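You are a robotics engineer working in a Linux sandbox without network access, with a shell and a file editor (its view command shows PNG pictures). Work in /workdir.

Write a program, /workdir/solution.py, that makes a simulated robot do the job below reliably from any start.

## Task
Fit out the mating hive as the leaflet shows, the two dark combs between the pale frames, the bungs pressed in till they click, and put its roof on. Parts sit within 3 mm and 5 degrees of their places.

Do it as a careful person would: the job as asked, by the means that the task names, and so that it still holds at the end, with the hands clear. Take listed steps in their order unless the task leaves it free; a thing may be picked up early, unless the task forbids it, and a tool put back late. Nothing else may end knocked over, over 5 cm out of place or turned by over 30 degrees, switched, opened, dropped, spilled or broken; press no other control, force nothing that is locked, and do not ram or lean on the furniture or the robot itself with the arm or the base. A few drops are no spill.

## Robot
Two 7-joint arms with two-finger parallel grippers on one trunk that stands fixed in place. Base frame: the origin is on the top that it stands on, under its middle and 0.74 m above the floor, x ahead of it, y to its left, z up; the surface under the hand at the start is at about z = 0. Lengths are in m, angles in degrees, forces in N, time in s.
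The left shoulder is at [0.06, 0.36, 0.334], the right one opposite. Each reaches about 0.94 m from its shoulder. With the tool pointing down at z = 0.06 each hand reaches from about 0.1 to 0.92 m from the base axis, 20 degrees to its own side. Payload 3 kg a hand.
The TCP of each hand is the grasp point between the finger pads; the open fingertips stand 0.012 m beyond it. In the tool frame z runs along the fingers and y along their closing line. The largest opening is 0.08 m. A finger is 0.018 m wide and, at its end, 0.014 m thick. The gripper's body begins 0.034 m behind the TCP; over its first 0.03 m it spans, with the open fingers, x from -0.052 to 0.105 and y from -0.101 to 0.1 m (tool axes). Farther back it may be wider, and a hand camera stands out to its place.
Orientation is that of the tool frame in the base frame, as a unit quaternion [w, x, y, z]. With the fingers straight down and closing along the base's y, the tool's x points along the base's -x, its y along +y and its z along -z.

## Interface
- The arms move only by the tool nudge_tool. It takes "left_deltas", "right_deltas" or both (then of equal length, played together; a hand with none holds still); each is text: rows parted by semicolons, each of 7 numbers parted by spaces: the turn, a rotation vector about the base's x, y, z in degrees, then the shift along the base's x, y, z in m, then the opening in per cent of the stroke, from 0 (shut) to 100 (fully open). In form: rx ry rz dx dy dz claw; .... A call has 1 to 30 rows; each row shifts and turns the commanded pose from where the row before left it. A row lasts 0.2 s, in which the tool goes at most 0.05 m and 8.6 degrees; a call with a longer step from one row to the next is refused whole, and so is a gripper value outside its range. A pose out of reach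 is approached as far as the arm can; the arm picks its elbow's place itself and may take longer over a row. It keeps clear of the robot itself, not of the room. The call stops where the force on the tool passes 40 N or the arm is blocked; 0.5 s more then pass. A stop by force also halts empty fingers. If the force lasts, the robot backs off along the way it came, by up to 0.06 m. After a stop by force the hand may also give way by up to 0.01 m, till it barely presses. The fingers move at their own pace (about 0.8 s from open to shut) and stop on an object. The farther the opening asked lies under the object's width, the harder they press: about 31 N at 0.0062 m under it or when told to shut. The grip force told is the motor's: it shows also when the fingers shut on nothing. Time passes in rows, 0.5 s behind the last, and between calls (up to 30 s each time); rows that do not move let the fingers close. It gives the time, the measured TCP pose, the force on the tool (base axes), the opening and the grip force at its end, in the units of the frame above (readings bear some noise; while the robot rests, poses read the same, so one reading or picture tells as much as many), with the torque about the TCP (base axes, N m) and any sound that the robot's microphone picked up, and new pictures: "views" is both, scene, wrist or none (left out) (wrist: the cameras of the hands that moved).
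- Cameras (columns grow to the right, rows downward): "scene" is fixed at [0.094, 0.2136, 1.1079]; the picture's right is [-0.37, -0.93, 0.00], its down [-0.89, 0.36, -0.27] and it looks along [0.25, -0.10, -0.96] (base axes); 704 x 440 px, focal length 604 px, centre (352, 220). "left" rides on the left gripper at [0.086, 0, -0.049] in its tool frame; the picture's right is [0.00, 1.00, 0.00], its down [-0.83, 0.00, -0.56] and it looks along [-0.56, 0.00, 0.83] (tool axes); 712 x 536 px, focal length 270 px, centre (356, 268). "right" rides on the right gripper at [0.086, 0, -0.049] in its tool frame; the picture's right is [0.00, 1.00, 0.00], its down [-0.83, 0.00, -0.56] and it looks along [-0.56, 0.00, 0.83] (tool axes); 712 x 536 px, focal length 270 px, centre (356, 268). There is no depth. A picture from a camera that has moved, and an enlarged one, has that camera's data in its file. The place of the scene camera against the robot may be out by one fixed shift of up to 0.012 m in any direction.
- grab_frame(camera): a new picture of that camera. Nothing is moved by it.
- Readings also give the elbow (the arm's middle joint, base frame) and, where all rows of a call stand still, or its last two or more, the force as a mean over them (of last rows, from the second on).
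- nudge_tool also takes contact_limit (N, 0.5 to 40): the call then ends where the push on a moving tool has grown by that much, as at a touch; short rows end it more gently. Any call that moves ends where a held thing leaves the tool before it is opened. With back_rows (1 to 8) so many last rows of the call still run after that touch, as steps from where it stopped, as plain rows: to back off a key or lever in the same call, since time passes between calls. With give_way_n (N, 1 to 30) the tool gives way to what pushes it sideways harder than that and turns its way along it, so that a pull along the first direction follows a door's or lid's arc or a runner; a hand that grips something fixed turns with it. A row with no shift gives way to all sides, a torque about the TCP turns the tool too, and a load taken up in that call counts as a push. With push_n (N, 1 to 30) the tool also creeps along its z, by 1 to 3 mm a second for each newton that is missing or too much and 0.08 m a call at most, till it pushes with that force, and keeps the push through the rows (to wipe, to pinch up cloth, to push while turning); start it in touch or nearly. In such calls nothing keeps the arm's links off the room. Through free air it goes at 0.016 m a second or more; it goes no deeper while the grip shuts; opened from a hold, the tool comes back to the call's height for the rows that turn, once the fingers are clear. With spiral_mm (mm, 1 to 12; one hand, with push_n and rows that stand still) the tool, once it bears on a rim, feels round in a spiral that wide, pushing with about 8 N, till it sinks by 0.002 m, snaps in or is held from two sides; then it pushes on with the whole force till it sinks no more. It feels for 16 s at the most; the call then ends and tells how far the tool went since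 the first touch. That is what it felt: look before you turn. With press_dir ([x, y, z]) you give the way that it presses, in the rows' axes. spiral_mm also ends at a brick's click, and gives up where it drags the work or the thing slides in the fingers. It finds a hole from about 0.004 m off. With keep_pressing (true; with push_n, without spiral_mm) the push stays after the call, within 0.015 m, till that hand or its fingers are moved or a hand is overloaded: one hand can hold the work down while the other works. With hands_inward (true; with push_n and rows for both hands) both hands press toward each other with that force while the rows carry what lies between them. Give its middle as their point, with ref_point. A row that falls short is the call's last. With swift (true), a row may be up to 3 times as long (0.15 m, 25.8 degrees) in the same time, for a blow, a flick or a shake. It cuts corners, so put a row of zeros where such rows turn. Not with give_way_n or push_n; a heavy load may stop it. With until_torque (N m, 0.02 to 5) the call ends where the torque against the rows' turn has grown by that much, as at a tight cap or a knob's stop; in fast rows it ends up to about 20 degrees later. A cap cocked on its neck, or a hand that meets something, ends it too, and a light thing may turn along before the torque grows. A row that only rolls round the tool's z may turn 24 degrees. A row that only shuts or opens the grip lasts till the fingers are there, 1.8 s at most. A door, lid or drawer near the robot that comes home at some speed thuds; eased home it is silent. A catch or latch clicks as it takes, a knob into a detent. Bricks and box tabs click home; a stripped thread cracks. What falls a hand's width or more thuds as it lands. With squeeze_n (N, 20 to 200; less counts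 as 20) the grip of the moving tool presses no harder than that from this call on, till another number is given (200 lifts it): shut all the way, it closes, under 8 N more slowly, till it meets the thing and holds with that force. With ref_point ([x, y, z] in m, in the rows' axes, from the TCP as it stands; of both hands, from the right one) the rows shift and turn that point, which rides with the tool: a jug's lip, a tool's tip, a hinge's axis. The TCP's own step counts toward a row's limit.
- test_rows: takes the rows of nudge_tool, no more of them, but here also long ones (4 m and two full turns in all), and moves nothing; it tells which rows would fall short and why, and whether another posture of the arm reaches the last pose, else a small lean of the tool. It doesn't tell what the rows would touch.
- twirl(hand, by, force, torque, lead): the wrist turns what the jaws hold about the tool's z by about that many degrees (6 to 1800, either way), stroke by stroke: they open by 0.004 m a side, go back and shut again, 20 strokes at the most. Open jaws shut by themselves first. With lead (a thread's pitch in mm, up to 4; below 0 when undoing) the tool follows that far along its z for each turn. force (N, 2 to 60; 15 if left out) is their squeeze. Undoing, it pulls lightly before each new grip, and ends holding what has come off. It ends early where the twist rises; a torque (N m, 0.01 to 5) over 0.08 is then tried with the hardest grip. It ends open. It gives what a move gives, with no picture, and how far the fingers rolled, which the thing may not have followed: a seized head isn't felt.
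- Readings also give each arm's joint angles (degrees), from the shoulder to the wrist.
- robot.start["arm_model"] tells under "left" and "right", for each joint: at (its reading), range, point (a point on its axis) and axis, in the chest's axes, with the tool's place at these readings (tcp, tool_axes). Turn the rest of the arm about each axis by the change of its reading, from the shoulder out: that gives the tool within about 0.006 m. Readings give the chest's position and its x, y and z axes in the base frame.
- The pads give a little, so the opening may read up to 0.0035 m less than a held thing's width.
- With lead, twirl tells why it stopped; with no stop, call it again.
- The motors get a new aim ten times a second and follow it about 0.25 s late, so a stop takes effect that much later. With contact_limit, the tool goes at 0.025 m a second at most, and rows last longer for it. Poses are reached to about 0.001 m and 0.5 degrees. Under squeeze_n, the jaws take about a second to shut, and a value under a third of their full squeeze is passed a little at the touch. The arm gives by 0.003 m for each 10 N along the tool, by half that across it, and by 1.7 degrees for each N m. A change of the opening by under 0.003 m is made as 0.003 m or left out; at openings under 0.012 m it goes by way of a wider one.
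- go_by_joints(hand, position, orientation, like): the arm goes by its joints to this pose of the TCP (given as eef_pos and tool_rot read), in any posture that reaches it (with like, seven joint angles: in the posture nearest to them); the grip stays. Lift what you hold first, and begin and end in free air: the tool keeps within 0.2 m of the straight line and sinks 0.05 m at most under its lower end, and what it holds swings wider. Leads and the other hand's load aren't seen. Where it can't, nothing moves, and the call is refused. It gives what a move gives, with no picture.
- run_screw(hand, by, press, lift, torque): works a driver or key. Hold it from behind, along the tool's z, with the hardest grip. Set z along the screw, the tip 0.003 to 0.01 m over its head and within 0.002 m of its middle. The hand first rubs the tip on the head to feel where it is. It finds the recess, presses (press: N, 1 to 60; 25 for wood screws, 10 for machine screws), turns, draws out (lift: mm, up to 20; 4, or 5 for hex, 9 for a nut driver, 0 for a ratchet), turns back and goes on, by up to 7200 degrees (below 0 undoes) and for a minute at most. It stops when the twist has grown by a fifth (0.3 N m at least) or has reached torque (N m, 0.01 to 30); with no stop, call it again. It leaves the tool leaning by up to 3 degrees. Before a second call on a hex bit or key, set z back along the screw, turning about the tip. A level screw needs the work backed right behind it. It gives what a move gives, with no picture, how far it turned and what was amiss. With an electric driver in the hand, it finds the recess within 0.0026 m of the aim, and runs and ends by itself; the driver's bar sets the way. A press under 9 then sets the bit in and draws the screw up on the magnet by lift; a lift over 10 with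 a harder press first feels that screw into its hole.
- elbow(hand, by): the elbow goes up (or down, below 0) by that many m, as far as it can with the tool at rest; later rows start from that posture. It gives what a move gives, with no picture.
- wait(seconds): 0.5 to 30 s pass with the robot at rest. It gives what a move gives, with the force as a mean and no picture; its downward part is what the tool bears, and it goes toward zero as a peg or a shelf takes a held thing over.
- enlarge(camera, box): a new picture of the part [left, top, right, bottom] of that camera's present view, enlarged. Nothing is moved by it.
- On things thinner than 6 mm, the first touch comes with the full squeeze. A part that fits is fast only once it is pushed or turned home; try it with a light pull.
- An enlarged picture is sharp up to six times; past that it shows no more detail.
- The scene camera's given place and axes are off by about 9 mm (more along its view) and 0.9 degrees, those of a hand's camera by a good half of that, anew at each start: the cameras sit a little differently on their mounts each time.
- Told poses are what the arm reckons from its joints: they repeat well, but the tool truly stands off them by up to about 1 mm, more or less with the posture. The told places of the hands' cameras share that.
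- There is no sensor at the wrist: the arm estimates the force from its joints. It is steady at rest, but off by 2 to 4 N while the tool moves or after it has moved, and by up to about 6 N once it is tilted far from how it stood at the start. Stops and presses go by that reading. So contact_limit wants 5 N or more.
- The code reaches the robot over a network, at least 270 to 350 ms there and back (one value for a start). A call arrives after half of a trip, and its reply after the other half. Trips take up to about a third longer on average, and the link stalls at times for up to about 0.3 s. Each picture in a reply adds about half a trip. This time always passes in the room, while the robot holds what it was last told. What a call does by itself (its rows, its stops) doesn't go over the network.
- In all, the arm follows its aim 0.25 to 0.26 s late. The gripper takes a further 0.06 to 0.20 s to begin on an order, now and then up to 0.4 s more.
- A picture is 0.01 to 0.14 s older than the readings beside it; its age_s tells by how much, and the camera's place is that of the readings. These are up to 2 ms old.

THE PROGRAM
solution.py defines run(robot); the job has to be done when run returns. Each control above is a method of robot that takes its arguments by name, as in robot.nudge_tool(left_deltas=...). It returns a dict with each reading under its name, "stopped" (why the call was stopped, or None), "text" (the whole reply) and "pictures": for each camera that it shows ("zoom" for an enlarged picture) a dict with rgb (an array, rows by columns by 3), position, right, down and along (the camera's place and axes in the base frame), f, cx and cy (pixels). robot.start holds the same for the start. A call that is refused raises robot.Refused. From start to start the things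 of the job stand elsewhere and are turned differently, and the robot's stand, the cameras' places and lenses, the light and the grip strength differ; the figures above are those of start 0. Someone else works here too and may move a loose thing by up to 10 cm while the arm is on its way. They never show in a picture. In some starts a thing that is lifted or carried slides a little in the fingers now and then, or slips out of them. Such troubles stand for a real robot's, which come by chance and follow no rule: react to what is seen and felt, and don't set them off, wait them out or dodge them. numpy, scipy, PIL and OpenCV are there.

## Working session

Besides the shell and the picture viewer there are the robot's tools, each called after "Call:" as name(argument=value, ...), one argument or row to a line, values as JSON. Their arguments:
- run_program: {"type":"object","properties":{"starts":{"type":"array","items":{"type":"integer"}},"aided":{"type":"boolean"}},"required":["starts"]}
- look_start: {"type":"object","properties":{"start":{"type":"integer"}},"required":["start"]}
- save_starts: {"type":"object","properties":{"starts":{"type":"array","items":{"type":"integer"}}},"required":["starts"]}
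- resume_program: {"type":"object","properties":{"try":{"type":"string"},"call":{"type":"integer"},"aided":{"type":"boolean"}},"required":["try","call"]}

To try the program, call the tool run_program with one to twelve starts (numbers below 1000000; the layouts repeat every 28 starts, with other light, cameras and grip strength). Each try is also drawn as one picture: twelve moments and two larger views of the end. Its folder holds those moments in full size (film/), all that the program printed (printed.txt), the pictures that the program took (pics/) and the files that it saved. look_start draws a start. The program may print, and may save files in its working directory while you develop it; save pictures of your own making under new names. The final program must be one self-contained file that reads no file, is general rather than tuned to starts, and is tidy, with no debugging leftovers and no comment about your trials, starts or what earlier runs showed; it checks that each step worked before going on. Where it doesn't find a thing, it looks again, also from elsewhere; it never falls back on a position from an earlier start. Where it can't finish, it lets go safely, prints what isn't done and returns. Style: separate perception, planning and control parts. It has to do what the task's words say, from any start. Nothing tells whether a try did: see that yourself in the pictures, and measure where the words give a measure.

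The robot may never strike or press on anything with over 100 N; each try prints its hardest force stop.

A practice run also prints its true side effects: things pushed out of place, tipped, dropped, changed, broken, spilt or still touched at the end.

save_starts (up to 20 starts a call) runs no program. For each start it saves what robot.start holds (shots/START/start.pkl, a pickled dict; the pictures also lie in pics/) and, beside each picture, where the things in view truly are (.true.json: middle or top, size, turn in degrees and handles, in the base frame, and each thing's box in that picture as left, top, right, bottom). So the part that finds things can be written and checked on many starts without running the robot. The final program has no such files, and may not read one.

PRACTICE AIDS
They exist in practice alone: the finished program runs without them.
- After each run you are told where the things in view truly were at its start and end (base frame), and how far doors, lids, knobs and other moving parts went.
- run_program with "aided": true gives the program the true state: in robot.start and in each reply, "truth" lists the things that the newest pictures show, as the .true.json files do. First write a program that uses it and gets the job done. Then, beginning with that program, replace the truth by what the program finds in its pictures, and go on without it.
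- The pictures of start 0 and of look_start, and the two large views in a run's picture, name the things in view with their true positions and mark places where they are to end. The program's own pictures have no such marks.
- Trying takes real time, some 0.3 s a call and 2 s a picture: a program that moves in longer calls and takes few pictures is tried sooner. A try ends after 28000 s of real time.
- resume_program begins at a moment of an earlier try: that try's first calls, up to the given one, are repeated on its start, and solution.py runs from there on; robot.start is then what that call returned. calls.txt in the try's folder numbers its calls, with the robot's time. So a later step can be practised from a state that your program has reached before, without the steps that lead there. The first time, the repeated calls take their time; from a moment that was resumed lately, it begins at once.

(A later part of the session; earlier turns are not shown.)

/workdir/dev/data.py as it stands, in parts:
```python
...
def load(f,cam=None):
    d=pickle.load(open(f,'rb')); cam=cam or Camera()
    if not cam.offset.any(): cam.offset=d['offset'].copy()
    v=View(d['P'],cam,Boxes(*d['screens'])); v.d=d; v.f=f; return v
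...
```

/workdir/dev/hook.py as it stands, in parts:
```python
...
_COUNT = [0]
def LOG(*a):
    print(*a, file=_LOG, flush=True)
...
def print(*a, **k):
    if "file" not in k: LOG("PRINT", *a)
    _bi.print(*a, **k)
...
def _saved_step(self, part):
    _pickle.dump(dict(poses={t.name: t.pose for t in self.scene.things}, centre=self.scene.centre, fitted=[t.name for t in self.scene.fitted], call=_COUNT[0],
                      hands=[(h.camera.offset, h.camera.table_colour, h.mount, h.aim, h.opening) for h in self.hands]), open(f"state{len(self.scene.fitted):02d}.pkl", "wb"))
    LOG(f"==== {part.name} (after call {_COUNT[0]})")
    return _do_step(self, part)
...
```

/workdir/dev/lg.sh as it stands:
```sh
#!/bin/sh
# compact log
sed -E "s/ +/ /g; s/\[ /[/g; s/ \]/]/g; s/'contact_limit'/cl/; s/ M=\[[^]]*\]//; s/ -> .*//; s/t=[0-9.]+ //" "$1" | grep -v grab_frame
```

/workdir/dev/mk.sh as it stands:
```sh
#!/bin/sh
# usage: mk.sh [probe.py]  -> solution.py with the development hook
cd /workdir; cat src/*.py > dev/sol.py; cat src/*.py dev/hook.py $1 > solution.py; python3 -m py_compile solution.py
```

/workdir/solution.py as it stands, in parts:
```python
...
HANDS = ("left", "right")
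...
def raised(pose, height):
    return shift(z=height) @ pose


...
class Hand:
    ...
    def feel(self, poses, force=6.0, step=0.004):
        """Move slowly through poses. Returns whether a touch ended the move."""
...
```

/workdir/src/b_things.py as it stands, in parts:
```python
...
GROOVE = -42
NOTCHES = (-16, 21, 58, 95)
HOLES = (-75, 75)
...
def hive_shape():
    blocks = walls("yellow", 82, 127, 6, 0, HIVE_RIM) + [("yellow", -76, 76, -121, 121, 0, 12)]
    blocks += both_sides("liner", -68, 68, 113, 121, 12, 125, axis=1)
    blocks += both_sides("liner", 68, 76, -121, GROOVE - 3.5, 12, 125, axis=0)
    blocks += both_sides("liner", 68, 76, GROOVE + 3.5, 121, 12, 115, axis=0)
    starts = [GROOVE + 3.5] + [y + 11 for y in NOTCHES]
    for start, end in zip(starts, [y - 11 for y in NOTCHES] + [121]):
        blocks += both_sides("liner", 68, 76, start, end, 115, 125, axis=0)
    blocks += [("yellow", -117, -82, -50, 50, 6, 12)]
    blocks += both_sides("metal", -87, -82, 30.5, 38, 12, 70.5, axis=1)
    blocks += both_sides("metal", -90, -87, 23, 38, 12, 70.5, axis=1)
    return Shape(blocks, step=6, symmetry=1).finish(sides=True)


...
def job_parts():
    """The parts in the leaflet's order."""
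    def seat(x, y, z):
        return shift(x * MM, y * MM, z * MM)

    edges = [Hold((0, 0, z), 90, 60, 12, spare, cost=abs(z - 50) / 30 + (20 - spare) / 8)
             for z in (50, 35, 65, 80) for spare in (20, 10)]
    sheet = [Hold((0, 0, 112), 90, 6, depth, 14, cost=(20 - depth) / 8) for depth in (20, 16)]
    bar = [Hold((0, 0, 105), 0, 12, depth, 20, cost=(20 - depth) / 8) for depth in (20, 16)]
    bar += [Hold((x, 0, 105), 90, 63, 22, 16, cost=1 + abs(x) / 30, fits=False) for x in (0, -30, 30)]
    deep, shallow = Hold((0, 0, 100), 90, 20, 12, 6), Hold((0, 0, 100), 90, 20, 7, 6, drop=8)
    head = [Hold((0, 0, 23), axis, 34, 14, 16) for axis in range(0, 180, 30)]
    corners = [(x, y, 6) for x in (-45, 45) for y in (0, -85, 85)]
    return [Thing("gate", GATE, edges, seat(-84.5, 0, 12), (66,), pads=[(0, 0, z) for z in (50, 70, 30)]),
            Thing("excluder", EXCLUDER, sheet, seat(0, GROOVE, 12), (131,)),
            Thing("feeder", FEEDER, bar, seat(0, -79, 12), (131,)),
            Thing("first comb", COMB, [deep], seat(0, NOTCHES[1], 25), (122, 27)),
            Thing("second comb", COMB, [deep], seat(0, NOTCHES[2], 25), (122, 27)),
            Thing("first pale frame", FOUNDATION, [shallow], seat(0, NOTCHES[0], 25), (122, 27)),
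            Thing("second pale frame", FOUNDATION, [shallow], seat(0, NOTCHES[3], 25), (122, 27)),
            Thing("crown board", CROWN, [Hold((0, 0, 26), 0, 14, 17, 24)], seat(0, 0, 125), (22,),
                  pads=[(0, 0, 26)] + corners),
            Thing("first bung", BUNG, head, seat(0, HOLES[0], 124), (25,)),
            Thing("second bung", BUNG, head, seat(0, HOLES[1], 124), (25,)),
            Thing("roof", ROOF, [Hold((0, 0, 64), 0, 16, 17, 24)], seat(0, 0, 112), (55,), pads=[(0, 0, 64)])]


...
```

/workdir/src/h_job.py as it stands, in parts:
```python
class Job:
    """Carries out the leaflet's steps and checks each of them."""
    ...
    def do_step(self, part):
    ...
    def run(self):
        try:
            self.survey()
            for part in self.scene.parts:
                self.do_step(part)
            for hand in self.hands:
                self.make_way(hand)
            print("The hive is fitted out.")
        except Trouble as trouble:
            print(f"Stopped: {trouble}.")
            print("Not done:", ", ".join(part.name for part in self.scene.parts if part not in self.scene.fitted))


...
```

View /tmp/n.jpg

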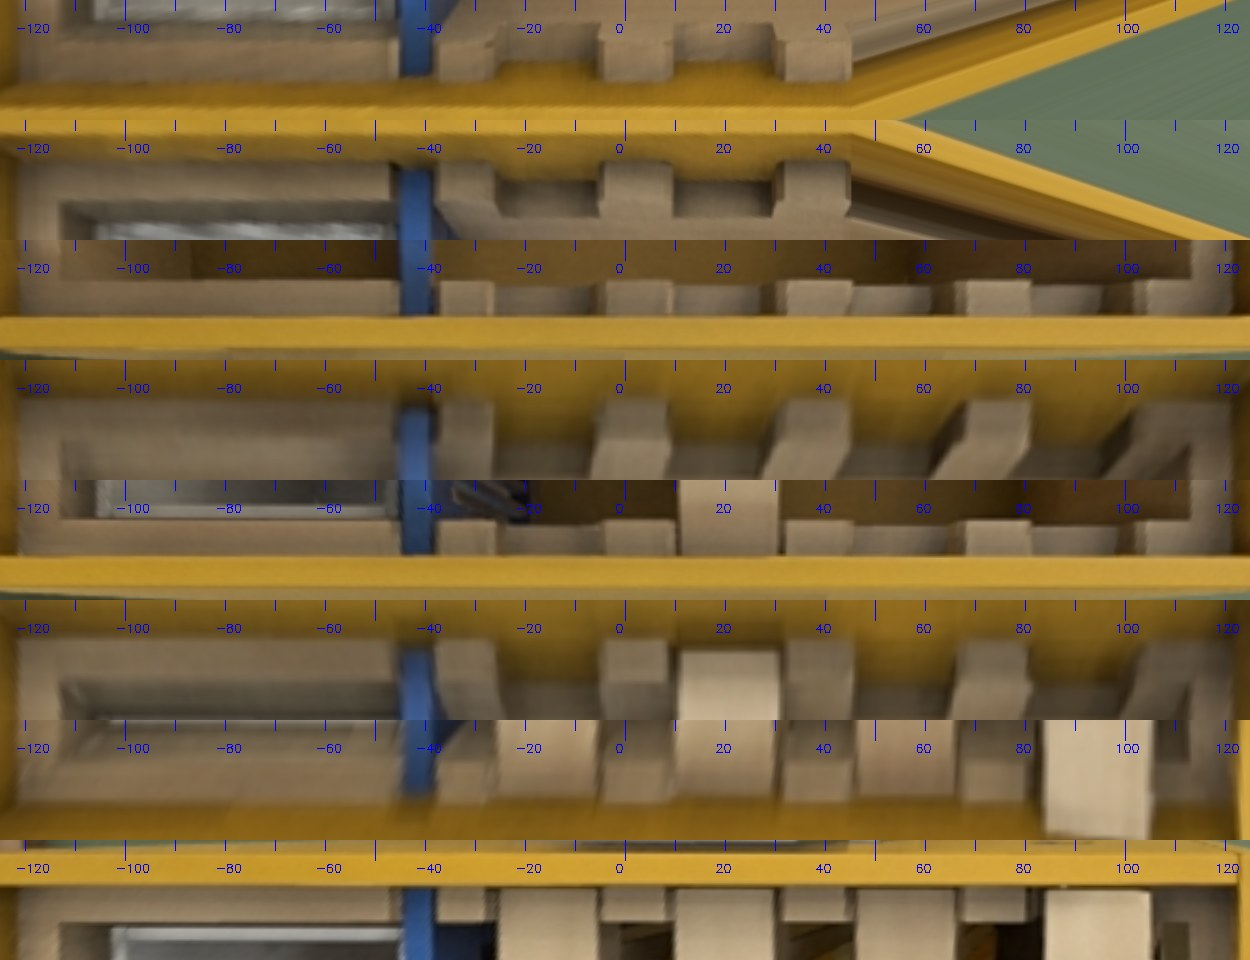

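View /tmp/m.jpg

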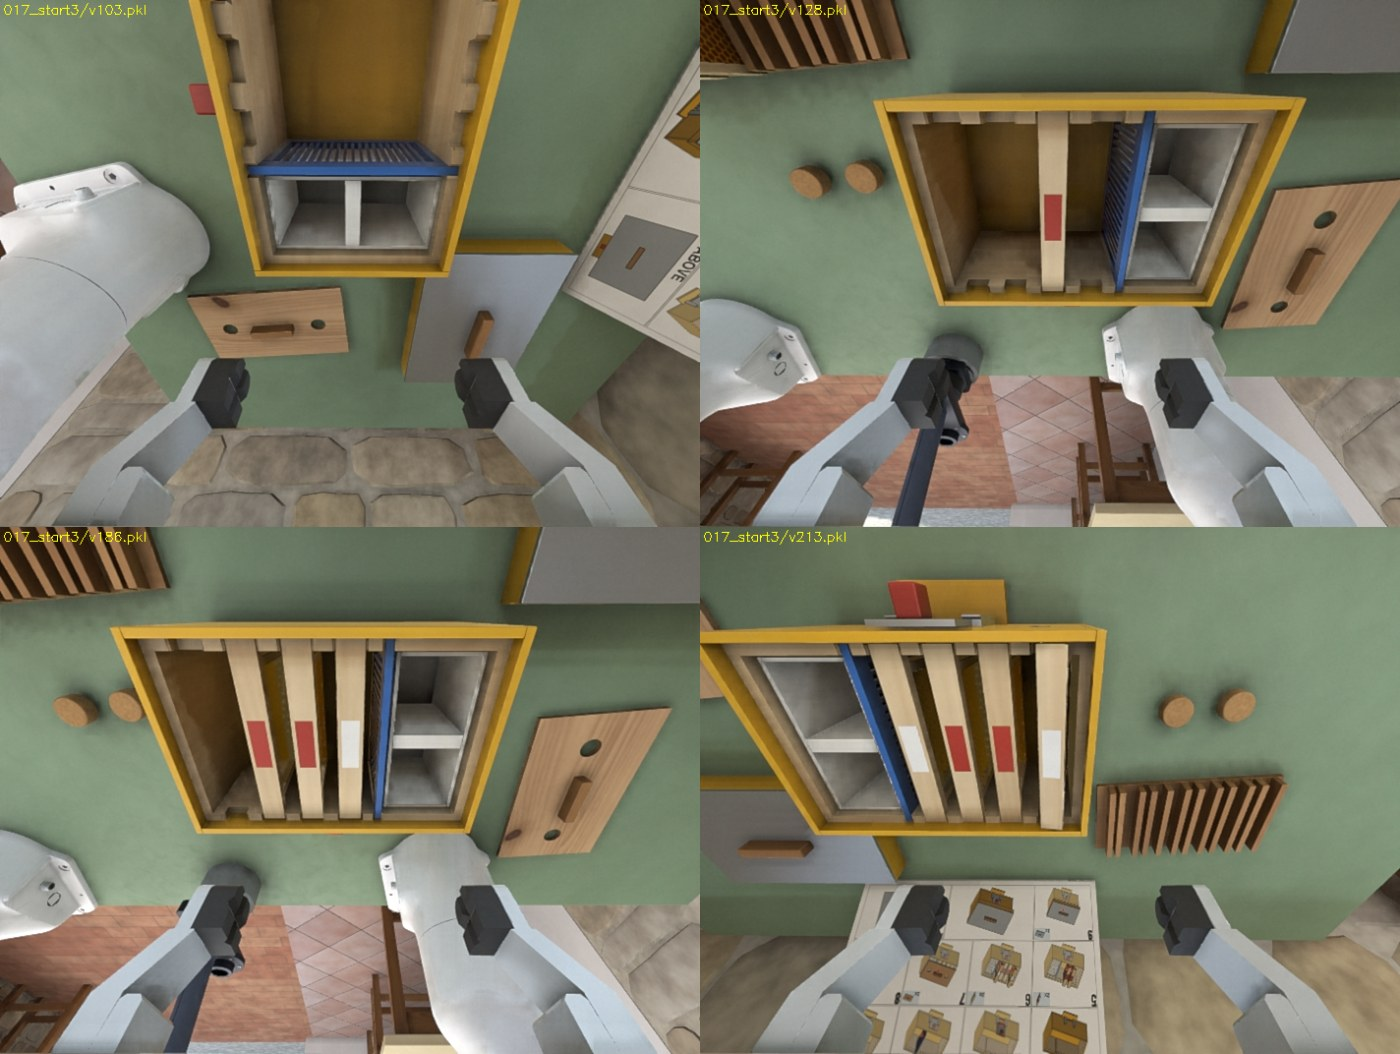

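```bash
cd /workdir && python3 - <<'EOF'
import re
p='src/b_things.py'; s=open(p).read()
s=s.replace("NOTCHES = (-16, 21, 58, 95)","NOTCHES = (-16, 20, 56, 92)")
s=s.replace("GROOVE + 3.5, 121, 12, 115, axis=0)","GROOVE + 3.5, 121, 12, 114, axis=0)").replace("start, end, 115, 125, axis=0)","start, end, 114, 125, axis=0)")
s=s.replace("], 25), (122, 27))","], 24), (123, 27))")
open(p,'w').write(s)
EOF
grep -n "NOTCHES" src/*.py
cat > dev/resume.sh <<'EOF'
#!/bin/sh
# usage: resume.sh RUN NN [extra.py] -> solution.py that goes on from state NN of a run; prints the call to resume from
cd /workdir
cat > /tmp/probe_resume.py <<EOP

_RUN, _STATE = "/workdir/runs/$1", "$2"
def resumed_job(robot):
    import glob
    st = _pickle.load(open(f"{_RUN}/state{_STATE}.pkl", "rb"))
    last = st.get("reply") or _pickle.load(open(f"{_RUN}/v{st['call']:03d}.pkl", "rb"))["reply"]
    class R:
        Refused = robot.Refused
        start = {**last, **{k: v for k, v in robot.start.items() if k != "pictures"}, "pictures": {h: dict(position=[0,0,0], right=[1,0,0], down=[0,1,0], along=[0,0,1]) for h in HANDS}}
        def __getattr__(self, n): return getattr(robot, n)
    job = Job(R())
    _COUNT[0] = st["call"]
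    by = {t.name: t for t in job.scene.things}
    for n, p in st["poses"].items(): by[n].pose = p
    job.scene.centre, job.scene.fitted = st["centre"], [by[n] for n in st["fitted"]]
    for h, (off, col, mount, aim, opening) in zip(job.hands, st["hands"]):
        h.camera.offset, h.camera.table_colour, h.mount, h.aim, h.opening = off, col, mount, aim, opening
    job.survey = lambda: None
    return job
def run(robot):
    resumed_job(robot).run()
EOP
cat /tmp/probe_resume.py $3 > /tmp/probe_all.py
sh dev/mk.sh /tmp/probe_all.py
python3 -c "import pickle;print('call',pickle.load(open('runs/$1/state$2.pkl','rb'))['call'])"
EOF
python3 - <<'EOF'
p='/workdir/src/h_job.py'; s=open(p).read()
s=s.replace("""            for part in self.scene.parts:
                self.do_step(part)
""","""            for part in self.scene.parts:
                if part not in self.scene.fitted:
                    self.do_step(part)
""")
open(p,'w').write(s)
p='/workdir/dev/hook.py'; s=open(p).read()
s=s.replace("call=_COUNT[0],\n","call=_COUNT[0], reply={k: v for k, v in self.link.reply.items() if k != 'pictures'},\n")
open(p,'w').write(s)
EOF
cat > /tmp/x.py <<'EOF'
def _pb(self, hand):
    LOG("STEP press")
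    for f in (15, 25, 38):
        hand.feel([raised(hand.aim, -0.015)], f, 0.001)
        LOG(self.link.reply["text"]); LOG({k: v for k, v in self.link.reply.items() if "sound" in k or "heard" in k})
        if "click" in self.link.reply["text"]: break
    LOG(list(self.link.reply))
Job.press_bung = _pb
EOF
sh dev/resume.sh 017_start3 06 /tmp/x.py; sed -n '184,188p' runs/017_start3/calls.txt | cut -c1-150
```

```text
src/b_things.py:135:NOTCHES = (-16, 20, 56, 92)
src/b_things.py:145:    starts = [GROOVE + 3.5] + [y + 11 for y in NOTCHES]
src/b_things.py:146:    for start, end in zip(starts, [y - 11 for y in NOTCHES] + [121]):
src/b_things.py:291:            Thing("first comb", COMB, [deep], seat(0, NOTCHES[1], 24), (123, 27)),
src/b_things.py:292:            Thing("second comb", COMB, [deep], seat(0, NOTCHES[2], 24), (123, 27)),
src/b_things.py:293:            Thing("first pale frame", FOUNDATION, [shallow], seat(0, NOTCHES[0], 24), (123, 27)),
src/b_things.py:294:            Thing("second pale frame", FOUNDATION, [shallow], seat(0, NOTCHES[3], 24), (123, 27)),
call 186
184 381.5 s nudge_tool
185 383.2 s nudge_tool
186 383.5 s grab_frame
187 385.8 s nudge_tool
188 390.2 s go_by_joints
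```

Call:
resume_program(
  try="017_start3",
  call=186,
  aided=true,
)

```text
start 3: the program ran to its end; ended at 648 s after 144 calls; force stops 0; side effects: none; picture: runs/018_start3/film.png
truly, at the start (base frame, m): foundation frame middle [0.479, 0.184, 0.058], turned -86.0 degrees; comb frame middle [0.485, 0.105, 0.058], turned -86.0 degrees; comb frame middle [0.488, 0.065, 0.058], turned -86.0 degrees; foundation frame middle [0.482, 0.145, 0.058], turned -86.0 degrees; queen excluder middle [0.49, 0.025, 0.064], turned -86.0 degrees; entrance gate middle [0.304, 0.25, 0.004], turned 59.0 degrees; syrup feeder middle [0.512, -0.264, 0.053], turned -49.0 degrees; crown board middle [0.195, -0.53, 0.013], turned 5.0 degrees; hive roof middle [0.512, -0.5, 0.032], turned -90.0 degrees; cork bung middle [0.328, 0.034, 0.012], turned -101.0 degrees; cork bung middle [0.322, 0.099, 0.012], turned 82.0 degrees; frame rack middle [0.486, 0.085, 0.014], turned -86.0 degrees; leaflet middle [0.738, -0.238, 0.133], turned -90.0 degrees; mating hive middle [0.308, -0.2, 0.069], turned -90.0 degrees
truly, at the end (base frame, m): entrance gate middle [0.23, -0.2, 0.062], turned -90.0 degrees; hive roof middle [0.325, -0.202, 0.153], turned 90.0 degrees; mating hive middle [0.308, -0.201, 0.069], turned -90.0 degrees; frame rack middle [0.486, 0.085, 0.014], turned -86.0 degrees; leaflet middle [0.738, -0.238, 0.133], turned -90.0 degrees
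roof: the hive isn't seen where it was
roof: the hive isn't seen where it was
roof: the hive isn't seen where it was
roof: the hive isn't seen where it was
roof: the hive isn't seen where it was
roof: the hive isn't seen where it was
roof: the hive isn't seen where it was
roof: the hive isn't seen where it was
Stopped: the roof could not be fitted.
Not done: roof
```

```bash
cd /workdir && ls runs | tail -3; sh dev/lg.sh runs/018_start3/log.txt | cut -c1-330 | awk '/==== crown/,0' | head -150
```

```text
016_start24
017_start3
018_start3
==== crown board (after call 210)
PLAN fit crown board right cost 6.2 tilt 38 Hold(point=(0, 0, 26), axis=0, width=14, depth=17, spare=24, drop=0.0, cost=0.0, fits=True) 0.2s
STEP preview_seat
#211 nudge r n=1 p=[379.3 -646.7 413.6] F=[0.2 0. -0.5] w=80.0 
#212 go_by l n=1 p=[379.3 360.1 414.] F=[-1.7 1.3 -0.1] w=79.8 
#213 go_by r n=1 p=[324.8 -199.5 269.8] F=[-0.7 -1.6 -1.6] w=80.0 
 fit HIVE s=1.5 sup=0.96 n=427 d=[0.07 -0.5 -0.06] r=[-0.02 -0.02 -0.12]
STEP take
#215 nudge r n=1 p=[325.2 -199.6 269.9] F=[-0.7 -1.8 -1.6] w=38.2 
#216 go_by r n=1 p=[194.5 -531.2 269.5] F=[0.5 -0.4 -1.1] w=38.2 
 fit CROWN s=3 sup=0.99 n=206 d=[0.18 -0.57 0.53] r=[-0.04 0.02 0.04]
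#218 nudge r n=7 p=[196. -531. 71.] F=[0.1 -1.1 1.1] w=38.2 
 fit CROWN s=3 sup=0.96 n=154 d=[0.1 0.16 0.07] r=[-0.2 -0.03 -0.05]
#220 nudge r n=12 {cl: 6.0} p=[195.8 -529.7 26.2] F=[-0.2 -0.7 0.9] w=38.2 
#221 nudge r n=1 p=[195.7 -529.7 26.2] F=[-0.4 -0.3 1.] w=13.8 
#222 nudge r n=4 p=[195.1 -530.3 55.9] F=[-0.4 -1. -2.5] w=13.8 
#223 nudge r n=8 p=[195.1 -530.7 270.] F=[1.2 -1.9 -2.6] w=13.8 
STEP insert
#224 go_by r n=1 p=[324.8 -200. 269.7] F=[-0.7 -0.6 -3.] w=13.7 
 fit CROWN s=2 sup=0.97 n=128 d=[-0.08 0.11 -0.3] r=[-1.96 0.8 0.4]
#226 nudge r n=1 p=[325.1 -200.2 269.9] F=[-0.9 -0.4 -3.9] w=13.7 
#227 nudge r n=7 p=[324.7 -200.2 170.8] F=[-1.1 -0.6 -3.6] w=13.7 
 fit CROWN s=2 sup=0.96 n=126 d=[0.22 -1.11 0.2] r=[-0.06 -0.05 0.02]
#229 nudge r n=12 {cl: 8.0} p=[325. -200.6 151.] F=[-0.2 -1.4 -0.5] w=13.7 stopped in row 12 (right hand): the force on the tool changed by as much as was asked; the commanded pose now lies on the row's line, as far along as the tool got 
#230 nudge r n=1 p=[325. -200.6 151.] F=[-0.1 -1.4 -1.2] w=16.6 
#231 nudge r n=4 p=[324.9 -200.5 180.8] F=[-0.4 -1. -2.3] w=16.6 
#232 nudge r n=3 p=[325.1 -200.3 270.5] F=[-0.3 -1.2 -2.7] w=16.6 
#233 nudge r n=1 p=[325.3 -200.3 270.2] F=[-0.3 -1.1 -2.6] w=80.0 
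STEP check_seated
 fit HIVE s=1.5 sup=1.00 n=261 d=[-0.05 -0.36 -0.18] r=[-0.01 0. -0.12]
 fit CROWN s=1.5 sup=0.97 n=220 d=[0.47 0.19 -0.28] r=[-0.15 -0.12 0.02]
==== first bung (after call 234)
PLAN fit first bung left cost 2.2 tilt 15 Hold(point=(0, 0, 23), axis=0, width=34, depth=14, spare=16, drop=0.0, cost=0.0, fits=True) 1.4s
STEP take
#235 nudge l n=1 p=[379.7 359.9 413.9] F=[-2.4 1.5 0.1] w=49.8 
#236 go_by r n=1 p=[379.6 -646.9 413.7] F=[1.2 0.4 -0.2] w=80.0 
#237 go_by l n=1 p=[321.7 98.7 269.7] F=[-0.7 2.1 0.9] w=49.8 
 fit BUNG s=3 sup=0.87 n=55 d=[-0.42 -0.05 -0.04] r=[-0. -0. -0.02]
#239 nudge l n=7 p=[320.8 99. 67.7] F=[0.7 1.5 -0.1] w=49.8 
 fit BUNG s=3 sup=0.98 n=55 d=[-0.31 0.02 -0.05] r=[-0.02 -0.01 -0.01]
#241 nudge l n=12 {cl: 6.0} p=[321.9 99.8 22.7] F=[-1. 1.1 0.4] w=49.8 
#242 nudge l n=1 p=[321.9 99.8 22.8] F=[-1. 1.1 0.4] w=32.0 
#243 nudge l n=4 p=[321.9 99.9 52.3] F=[-0.4 -0.3 -0.5] w=32.0 
#244 nudge l n=8 p=[321.2 100. 270.4] F=[-0.7 0.3 -0.4] w=32.0 
STEP insert
#245 go_by l n=1 p=[324.9 -275.6 270.3] F=[-0.9 2.3 0.1] w=32.0 
 fit BUNG s=2 sup=0.82 n=33 d=[-0.2 0.43 0.14] r=[2.37 0.06 -0.]
 fit CROWN s=1.5 sup=0.90 n=220 d=[-0.71 0.37 0.24] r=[-0.01 -0.06 0.18]
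#247 nudge l n=1 p=[325.2 -275.5 269.8] F=[-1.1 2.1 0.2] w=32.0 
#248 nudge l n=7 p=[325.5 -275.5 173.4] F=[-1.2 1.4 0.1] w=32.0 
 fit BUNG s=2 sup=0.86 n=34 d=[-0.22 0.46 -0.07] r=[0.66 0.06 -0.]
 fit CROWN s=1.5 sup=0.83 n=141 d=[-0.73 0.47 0.31] r=[0.05 -0.09 0.14]
#250 nudge l n=12 {cl: 8.0} p=[325.4 -275.1 151.7] F=[0.2 1.2 0.1] w=32.0 
#251 nudge l n=2 {cl: 8.0} p=[325.4 -275.7 150.4] F=[-0.9 2.4 5.3] w=32.0 
STEP press
#252 nudge l n=16 {cl: 15} p=[325.8 -276.1 150.5] F=[0.1 1.6 3.8] w=32.0 stopped in row 10 (left hand): the force on the tool changed by as much as was asked; the commanded pose now lies on the row's line, as far along as the tool got 
t: 507.7
left_eef_pos: [0.3258, -0.2761, 0.1505]
left_tool_rot: [-0.102, 0.259, 0.96, 0.026]
left_force: [0.1, 1.6, 3.8]
left_torque: [-0.15, 0.04, 0.06]
left_grip_width: 0.032
left_grasp_force: 36.3
left_joint angles: [66.3, 42.0, -1.0, 81.8, 8.5, 66.3, 31.3]
left_elbow: [0.1709, 0.111, 0.5139]
right_eef_pos: [0.38, -0.6461, 0.414]
right_tool_rot: [-0.001, 0.357, 0.934, 0.001]
right_force: [0.1, 0.1, -0.2]
right_torque: [-0.03, 0.07, -0.14]
right_grip_width: 0.08
right_grasp_force: 0.0
right_joint angles: [-37.2, -23.4, -4.0, 130.7, -1.6, 72.8, 1.4]
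right_elbow: [0.017, -0.334, 0.6568]
left joints allow a turn about the tool's z of: [260.0, -100.0]
chest position: [-0.0001, 0.0, 0.3339]
chest axes: [[1.0, 0.0, 0.0], [0.0, 1.0, 0.0], [0.0, 0.0, 1.0]]
stopped in row 10 (left hand): the force on the tool changed by as much as was asked; the commanded pose now lies on the row's line, as far along as the tool got
{}
#253 nudge l n=16 {cl: 25} p=[325.8 -275.9 148.7] F=[-0.2 2. 1.2] w=32.0 stopped in row 16 (left hand): the force on the tool changed by as much as was asked; the commanded pose now lies on the row's line, as far along as the tool got 
t: 511.8
left_eef_pos: [0.3258, -0.2759, 0.1487]
left_tool_rot: [-0.104, 0.259, 0.96, 0.027]
left_force: [-0.2, 2.0, 1.2]
left_torque: [-0.16, 0.07, 0.11]
left_grip_width: 0.032
left_grasp_force: 36.1
left_joint angles: [66.1, 42.2, -0.8, 81.7, 8.4, 66.3, 31.3]
left_elbow: [0.172, 0.11, 0.513]
right_eef_pos: [0.38, -0.6461, 0.414]
right_tool_rot: [-0.001, 0.357, 0.934, 0.001]
right_force: [0.0, 0.2, -0.2]
right_torque: [-0.06, 0.08, -0.11]
right_grip_width: 0.08
right_grasp_force: 0.0
right_joint angles: [-37.2, -23.4, -4.0, 130.7, -1.6, 72.8, 1.4]
right_elbow: [0.017, -0.334, 0.6568]
left joints allow a turn about the tool's z of: [260.0, -100.0]
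chest position: [-0.0001, 0.0, 0.3339]
chest axes: [[1.0, 0.0, 0.0], [0.0, 1.0, 0.0], [0.0, 0.0, 1.0]]
heard: snap
stopped in row 16 (left hand): the force on the tool changed by as much as was asked; the commanded pose now lies on the row's line, as far along as the tool got
{'heard': 'snap'}
#254 nudge l n=16 {cl: 38} p=[325.5 -276.3 148.7] F=[-3.8 9.2 25.9] w=32.0 
t: 515.9
left_eef_pos: [0.3255, -0.2763, 0.1487]
left_tool_rot: [-0.101, 0.259, 0.96, 0.026]
left_force: [-3.8, 9.2, 25.9]
left_torque: [0.04, 0.04, 0.06]
left_grip_width: 0.032
left_grasp_force: 36.4
left_joint angles: [66.2, 42.1, -0.7, 82.0, 8.3, 65.9, 31.3]
left_elbow: [0.1711, 0.111, 0.5129]
right_eef_pos: [0.3799, -0.646, 0.4143]
right_tool_rot: [-0.001, 0.357, 0.934, 0.001]
right_force: [-0.1, 0.2, -0.1]
right_torque: [-0.05, 0.08, -0.12]
right_grip_width: 0.08
right_grasp_force: 0.0
right_joint angles: [-37.2, -23.4, -4.0, 130.7, -1.6, 72.8, 1.4]
right_elbow: [0.017, -0.334, 0.6568]
left joints allow a turn about the tool's z of: [260.0, -100.0]
chest position: [-0.0002, 0.0001, 0.3339]
chest axes: [[1.0, 0.0, 0.0003], [0.0, 1.0, -0.0003], [-0.0003, 0.0003, 1.0]]
{'heard': 'snap'}
['stopped', 'text', 't', 'left_eef_pos', 'left_tool_rot', 'left_force', 'left_torque', 'left_grip_width', 'left_grasp_force', 'left_joint angles', 'left_elbow', 'right_eef_pos', 'right_tool_rot', 'right_force', 'right_torque', 'right_grip_width', 'right_grasp_force', 'right_joint angles', 'right_elbow', 'chest position', 'chest 
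#255 nudge l n=1 p=[325.3 -276. 148.5] F=[0. 1.8 -0.8] w=36.0 
#256 nudge l n=4 p=[325.3 -275. 164.4] F=[-0.4 1.3 -2.1] w=36.0 
#257 nudge l n=4 p=[324.7 -274.9 270.] F=[-0.2 -0.2 -1.] w=36.0 
#258 nudge l n=1 p=[324.7 -275. 269.9] F=[-0.2 -0.3 -0.9] w=80.0 
STEP check_seated
 fit CROWN s=1.5 sup=0.89 n=202 d=[-0.66 -0.11 0.23] r=[-0.01 -0.08 0.]
 fit BUNG s=1.5 sup=0.95 n=55 d=[0.71 1.13 -0.81] r=[-0.22 0.06 -0.01]
==== second bung (after call 259)
PLAN fit second bung left cost 2.3 tilt 15 Hold(point=(0, 0, 23), axis=0, width=34, depth=14, spare=16, drop=0.0, cost=0.0, fits=True) 0.8s
STEP take
#260 nudge l n=1 p=[324.7 -275. 269.9] F=[-0.2 -0.2 -0.8] w=50.1 
#261 go_by l n=1 p=[328.2 34.5 270.1] F=[-0.1 1. -0.8] w=50.1 
 fit BUNG s=3 sup=0.87 n=55 d=[-0.56 -0.18 -0.08] r=[-0. -0. -0.02]
#263 nudge l n=7 p=[327.4 34.5 67.4] F=[-0.3 1.8 0.9] w=50.1 
 fit BUNG s=3 sup=0.98 n=55 d=[-0.09 -0.07 -0.01] r=[-0.02 -0.01 0.12]
#265 nudge l n=12 {cl: 6.0} p=[327.5 34.3 23.] F=[-0.7 0.7 1.2] w=50.1 
#266 nudge l n=1 p=[327.4 34.4 23.1] F=[-0.6 0.7 1.2] w=31.9 
#267 nudge l n=4 p=[326.8 34. 52.2] F=[-0.5 0.8 -0.6] w=31.9 
#268 nudge l n=8 p=[327.2 34.2 270.9] F=[-0.1 1.2 -0.7] w=31.6 
STEP insert
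#269 go_by l n=1 p=[324.9 -125.8 269.9] F=[-0.7 1.5 -0.3] w=31.6 
 fit BUNG s=2 sup=0.57 n=35 d=[-0.05 1.26 -2.55] r=[2.3 0. -0.01]
 fit BUNG s=8 sup=0.84 n=35 d=[-0.39 -1.44 -4.65] r=[-2.34 0.09 0.01]
 fit CROWN s=1.5 sup=0.92 n=183 d=[0.13 0.7 0.03] r=[0.06 0.01 -0.04]
#271 nudge l n=1 p=[325.9 -126.1 269.9] F=[-1.1 0.5 -0.3] w=31.6 
```

View /workdir/runs/018_start3/film.png

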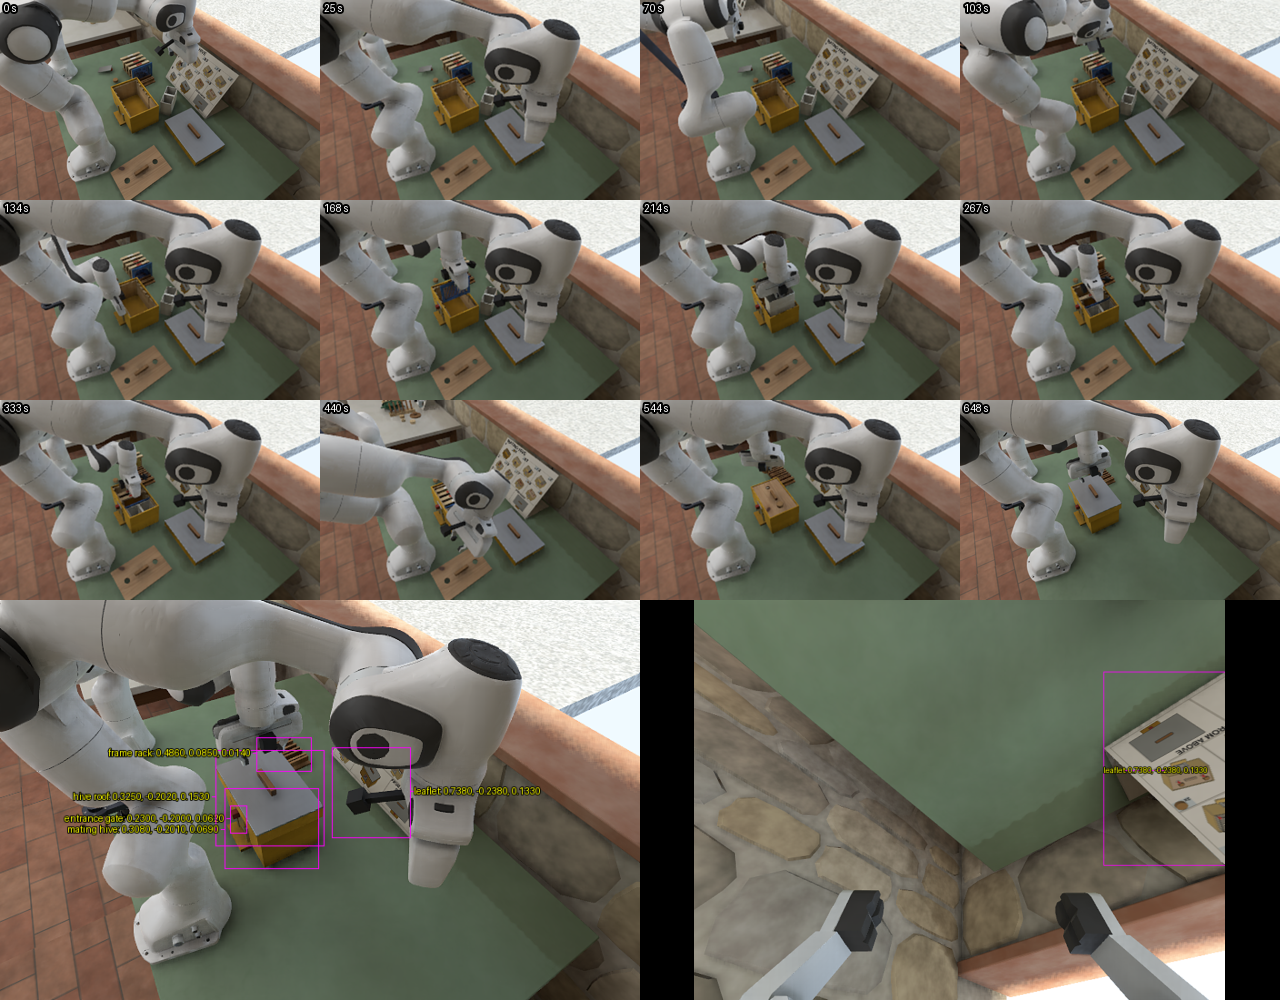

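```bash
cd /workdir && sh dev/lg.sh runs/018_start3/log.txt | cut -c1-200 | awk '/#269 /,0' | grep -v -E "^(left|right|chest|t:|stopped|\{|\[)" | head -75; sh dev/lg.sh runs/018_start3/log.txt | cut -c1-200 | awk '/==== second pale/,/==== crown/' | tail -22; ls runs/018_start3/*.pkl | tr '\n' ' '
```

```text
#269 go_by l n=1 p=[324.9 -125.8 269.9] F=[-0.7 1.5 -0.3] w=31.6 
 fit BUNG s=2 sup=0.57 n=35 d=[-0.05 1.26 -2.55] r=[2.3 0. -0.01]
 fit BUNG s=8 sup=0.84 n=35 d=[-0.39 -1.44 -4.65] r=[-2.34 0.09 0.01]
 fit CROWN s=1.5 sup=0.92 n=183 d=[0.13 0.7 0.03] r=[0.06 0.01 -0.04]
#271 nudge l n=1 p=[325.9 -126.1 269.9] F=[-1.1 0.5 -0.3] w=31.6 
#272 nudge l n=7 p=[326.1 -126.1 178.7] F=[-0.6 2.2 1.] w=31.6 
 fit BUNG s=2 sup=0.94 n=35 d=[-0.11 -0.5 0.14] r=[-0.25 0.01 0.]
 fit CROWN s=1.5 sup=0.80 n=135 d=[0.3 0.02 0.15] r=[0.03 -0.01 -0.]
#274 nudge l n=12 {cl: 8.0} p=[325.3 -125.7 157.4] F=[-0.7 1.7 2.1] w=31.6 
#275 nudge l n=2 {cl: 8.0} p=[325.4 -126. 154.3] F=[-0.8 2.8 4.6] w=31.6 
STEP press
#276 nudge l n=15 {cl: 15} p=[325.5 -126.7 154.4] F=[-0.9 2.2 4.3] w=31.6 stopped in row 9 (left hand): the force on the tool changed by as much as was asked; the commanded pose now lies on the row's 
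#277 nudge l n=16 {cl: 25} p=[325. -126.5 152.6] F=[-1.2 1.4 2.9] w=31.6 stopped in row 15 (left hand): the force on the tool changed by as much as was asked; the commanded pose now lies on the row's 
heard: snap
#278 nudge l n=16 {cl: 38} p=[325.8 -126.5 152.4] F=[-6. 14.3 34.3] w=31.6 
#279 nudge l n=1 p=[325.6 -126.7 152.3] F=[-0.8 1.3 1.2] w=36.7 
#280 nudge l n=4 p=[325.2 -125.7 167.8] F=[0.5 1.7 -1.2] w=36.7 
#281 nudge l n=4 p=[325. -125.4 270.5] F=[-0.1 2.2 -0.8] w=36.7 
#282 nudge l n=1 p=[325. -125.6 270.3] F=[-0.2 2.2 -0.4] w=80.0 
STEP check_seated
 fit CROWN s=1.5 sup=0.93 n=181 d=[-0.06 0.87 0.01] r=[0.07 0. -0.09]
 fit BUNG s=1.5 sup=1.00 n=43 d=[0.01 0.8 -0.44] r=[-0.05 0.01 0.]
==== roof (after call 283)
PLAN fit roof right cost 2.1 tilt 15 Hold(point=(0, 0, 64), axis=0, width=16, depth=17, spare=24, drop=0.0, cost=0.0, fits=True) 0.2s
STEP preview_seat
#284 nudge r n=1 p=[380. -646.1 414.] F=[0. 0.1 -0.1] w=80.0 
#285 go_by l n=1 p=[379.4 359.8 414.3] F=[-0.6 -0.1 -1.2] w=80.0 
#286 go_by r n=1 p=[324.8 -199.8 270.] F=[0.5 -0.7 -0.5] w=80.0 
 fit HIVE s=1.5 sup=1.00 n=268 d=[-0.07 -0.88 0.02] r=[-0.02 -0.02 -0.17]
STEP take
#288 nudge r n=1 p=[325. -200. 270.2] F=[0.4 -0.8 -0.5] w=40.0 
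#289 go_by r n=1 p=[512.1 -500.8 269.8] F=[1.5 0.2 -0.3] w=40.0 
 fit ROOF s=3 sup=0.99 n=160 d=[-0.71 0.12 -0.62] r=[0.01 0.02 -0.01]
#291 nudge r n=6 p=[512.7 -499.6 103.6] F=[1.4 0.6 0.4] w=40.0 
 fit ROOF s=3 sup=0.90 n=114 d=[0.32 0.63 0.08] r=[0.08 0.04 -0.13]
#293 nudge r n=12 {cl: 6.0} p=[512.6 -501.3 58.6] F=[1.3 0.1 1.1] w=40.0 
#294 nudge r n=1 p=[512.7 -501.2 58.8] F=[1.2 0.2 1.3] w=16.0 
#295 nudge r n=4 p=[512.3 -501.4 88.8] F=[0.6 0.2 -3.2] w=16.0 
#296 nudge r n=7 p=[512.2 -501.3 270.2] F=[1.4 0.8 -4.7] w=16.0 
STEP insert
#297 go_by r n=1 p=[325.2 -200.2 269.8] F=[1. -0.2 -5.1] w=16.0 
 fit ROOF s=2 sup=0.91 n=74 d=[0.11 0.91 -0.2] r=[-0.04 -0.12 -0.31]
#299 nudge r n=1 p=[324.5 -201.4 269.8] F=[0.1 -0.7 -5.2] w=16.0 
#300 nudge r n=3 p=[324.8 -201.9 228.1] F=[-0.9 0.3 -4.5] w=16.0 
 fit ROOF s=2 sup=0.87 n=74 d=[-0.01 0.25 -0.1] r=[-0.08 -0.01 -0.02]
#302 nudge r n=12 {cl: 8.0} p=[324.5 -202.2 206.6] F=[-0.7 -1.1 -4.4] w=16.0 
#303 nudge r n=9 {cl: 8.0} p=[324.6 -200.7 179.8] F=[-0.3 0.8 -2.5] w=16.0 stopped in row 9 (right hand): the force on the tool changed by as much as was asked; the commanded pose now lies on the row'
#304 nudge r n=1 p=[324.9 -201.9 179.8] F=[-0.2 0.5 -0.1] w=17.9 
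#305 nudge r n=4 p=[324.6 -202.1 209.7] F=[-0.5 -0.5 -2.5] w=17.9 
#306 nudge r n=3 p=[325. -201.6 270.4] F=[-0.6 -0.5 -1.8] w=17.9 
#307 nudge r n=1 p=[325. -201.6 269.9] F=[-0.5 -0.3 -1.5] w=80.0 
STEP check_seated
 fit HIVE s=1.5 sup=0.00 n=0 d=[0. 0. 0.] r=[0. 0. 0.]
PRINT roof: the hive isn't seen where it was
STEP recover
PLAN fit roof left cost 0.7 tilt 0 Hold(point=(0, 0, 64), axis=0, width=16, depth=17, spare=24, drop=0.0, cost=0.0, fits=True) 0.2s
STEP preview_seat
#309 nudge l n=1 p=[379.6 359.7 414.3] F=[-0.9 -0.1 -1.2] w=80.0 
#310 go_by r n=1 p=[379.8 -646.5 413.4] F=[1.3 0.1 -0.4] w=80.0 
#311 go_by l n=1 p=[324.8 -200.5 270.] F=[-1.6 2.6 -0.6] w=80.0 
 fit HIVE s=1.5 sup=0.00 n=0 d=[0. 0. 0.] r=[0. 0. 0.]
PRINT roof: the hive isn't seen where it was
STEP recover
PLAN fit roof left cost 0.7 tilt 0 Hold(point=(0, 0, 64), axis=0, width=16, depth=17, spare=24, drop=0.0, cost=0.0, fits=True) 0.2s
STEP preview_seat
#313 nudge l n=1 p=[325.5 -200.4 270.2] F=[-1.3 2. -0.8] w=80.0 
#314 go_by l n=1 p=[325.5 -200.4 270.2] F=[-1.3 2. -0.8] w=80.0 
 fit HIVE s=1.5 sup=0.00 n=0 d=[0. 0. 0.] r=[0. 0. 0.]
PRINT roof: the hive isn't seen where it was
STEP recover
PLAN fit roof left cost 0.7 tilt 0 Hold(point=(0, 0, 64), axis=0, width=16, depth=17, spare=24, drop=0.0, cost=0.0, fits=True) 0.2s
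STEP preview_seat
#316 nudge l n=1 p=[325.5 -200.4 270.2] F=[-1.4 2. -0.8] w=80.0 
#317 go_by l n=1 p=[325.5 -200.4 270.2] F=[-1.3 2.1 -0.8] w=80.0 
 fit HIVE s=1.5 sup=0.00 n=0 d=[0. 0. 0.] r=[0. 0. 0.]
STEP insert
#196 go_by l n=1 p=[324.8 -108.8 270.3] F=[-0.8 0.8 0.2] w=18.9 
 fit FOUNDATION s=2 sup=0.85 n=122 d=[1.16 0.4 -0.87] r=[0.66 -0.33 0.24]
 fit HIVE s=1.5 sup=0.97 n=356 d=[0.31 -0.56 -0.06] r=[0.02 0.04 0.01]
#198 nudge l n=1 p=[325.3 -108.3 269.9] F=[-1. 0.4 -0.1] w=18.9 
#199 nudge l n=2 p=[325.5 -108.1 253.3] F=[-0.7 1.3 0.8] w=18.9 
 fit FOUNDATION s=2 sup=0.88 n=122 d=[-0.94 0.4 0.54] r=[0.24 0.33 -0.06]
 fit HIVE s=1.5 sup=0.95 n=358 d=[0.38 -0.11 -0.02] r=[0.04 0.05 -0.01]
#201 nudge l n=12 {cl: 8.0} p=[325.7 -107.8 230.6] F=[-0.1 -0.3 0.2] w=18.9 
#202 nudge l n=19 {cl: 8.0} p=[325.9 -108. 156.9] F=[-1.6 0.3 -0.5] w=18.9 
#203 nudge l n=1 p=[325.9 -108. 157.1] F=[-1.6 0.3 -0.6] w=18.9 
 fit FOUNDATION s=2 sup=0.96 n=106 d=[1.01 -0.18 -0.08] r=[-0.02 -0.6 -0.07]
 fit HIVE s=1.5 sup=0.88 n=256 d=[0.45 -0.63 0.02] r=[-0.01 -0.01 -0.02]
#205 nudge l n=11 {cl: 8.0} p=[325.8 -108.2 138.1] F=[-1.8 -1. -1.1] w=18.9 
#206 nudge l n=1 p=[325.7 -108.2 137.9] F=[-1.8 -0.5 -0.9] w=22.7 
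#207 nudge l n=4 p=[325.3 -108.5 168.2] F=[-1.3 0.1 -1.] w=22.7 
#208 nudge l n=4 p=[325.9 -108. 270.3] F=[-0.5 0.9 -1.3] w=22.7 
#209 nudge l n=1 p=[326. -108.2 270.] F=[-0.5 0.9 -1.1] w=79.8 
STEP check_seated
 fit HIVE s=1.5 sup=0.97 n=440 d=[0.38 -0.22 0.07] r=[0.04 0.04 0.02]
 fit FOUNDATION s=1.5 sup=1.00 n=109 d=[-1.15 0.42 0.2] r=[-0.01 0.32 0.35]
==== crown board (after call 210)
runs/018_start3/state06.pkl runs/018_start3/state07.pkl runs/018_start3/state08.pkl runs/018_start3/state09.pkl runs/018_start3/state10.pkl runs/018_start3/v189.pkl runs/018_start3/v191.pkl runs/018_start3/v197.pkl runs/018_start3/v200.pkl runs/018_start3/v204.pkl runs/018_start3/v210.pkl runs/018_start3/v214.pkl runs/018_start3/v217.pkl runs/018_start3/v219.pkl runs/018_start3/v225.pkl runs/018_start3/v228.pkl runs/018_start3/v234.pkl runs/018_start3/v238.pkl runs/018_start3/v240.pkl runs/018_start3/v246.pkl runs/018_start3/v249.pkl runs/018_start3/v259.pkl runs/018_start3/v262.pkl runs/018_start3/v264.pkl runs/018_start3/v270.pkl runs/018_start3/v273.pkl runs/018_start3/v283.pkl runs/018_start3/v287.pkl runs/018_start3/v290.pkl runs/018_start3/v292.pkl runs/018_start3/v298.pkl runs/018_start3/v301.pkl runs/018_start3/v308.pkl runs/018_start3/v312.pkl runs/018_start3/v315.pkl runs/018_start3/v318.pkl runs/018_start3/v321.pkl runs/018_start3/v324.pkl runs/018_start3/v327.pkl runs/018_start3/v330.pkl 
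```

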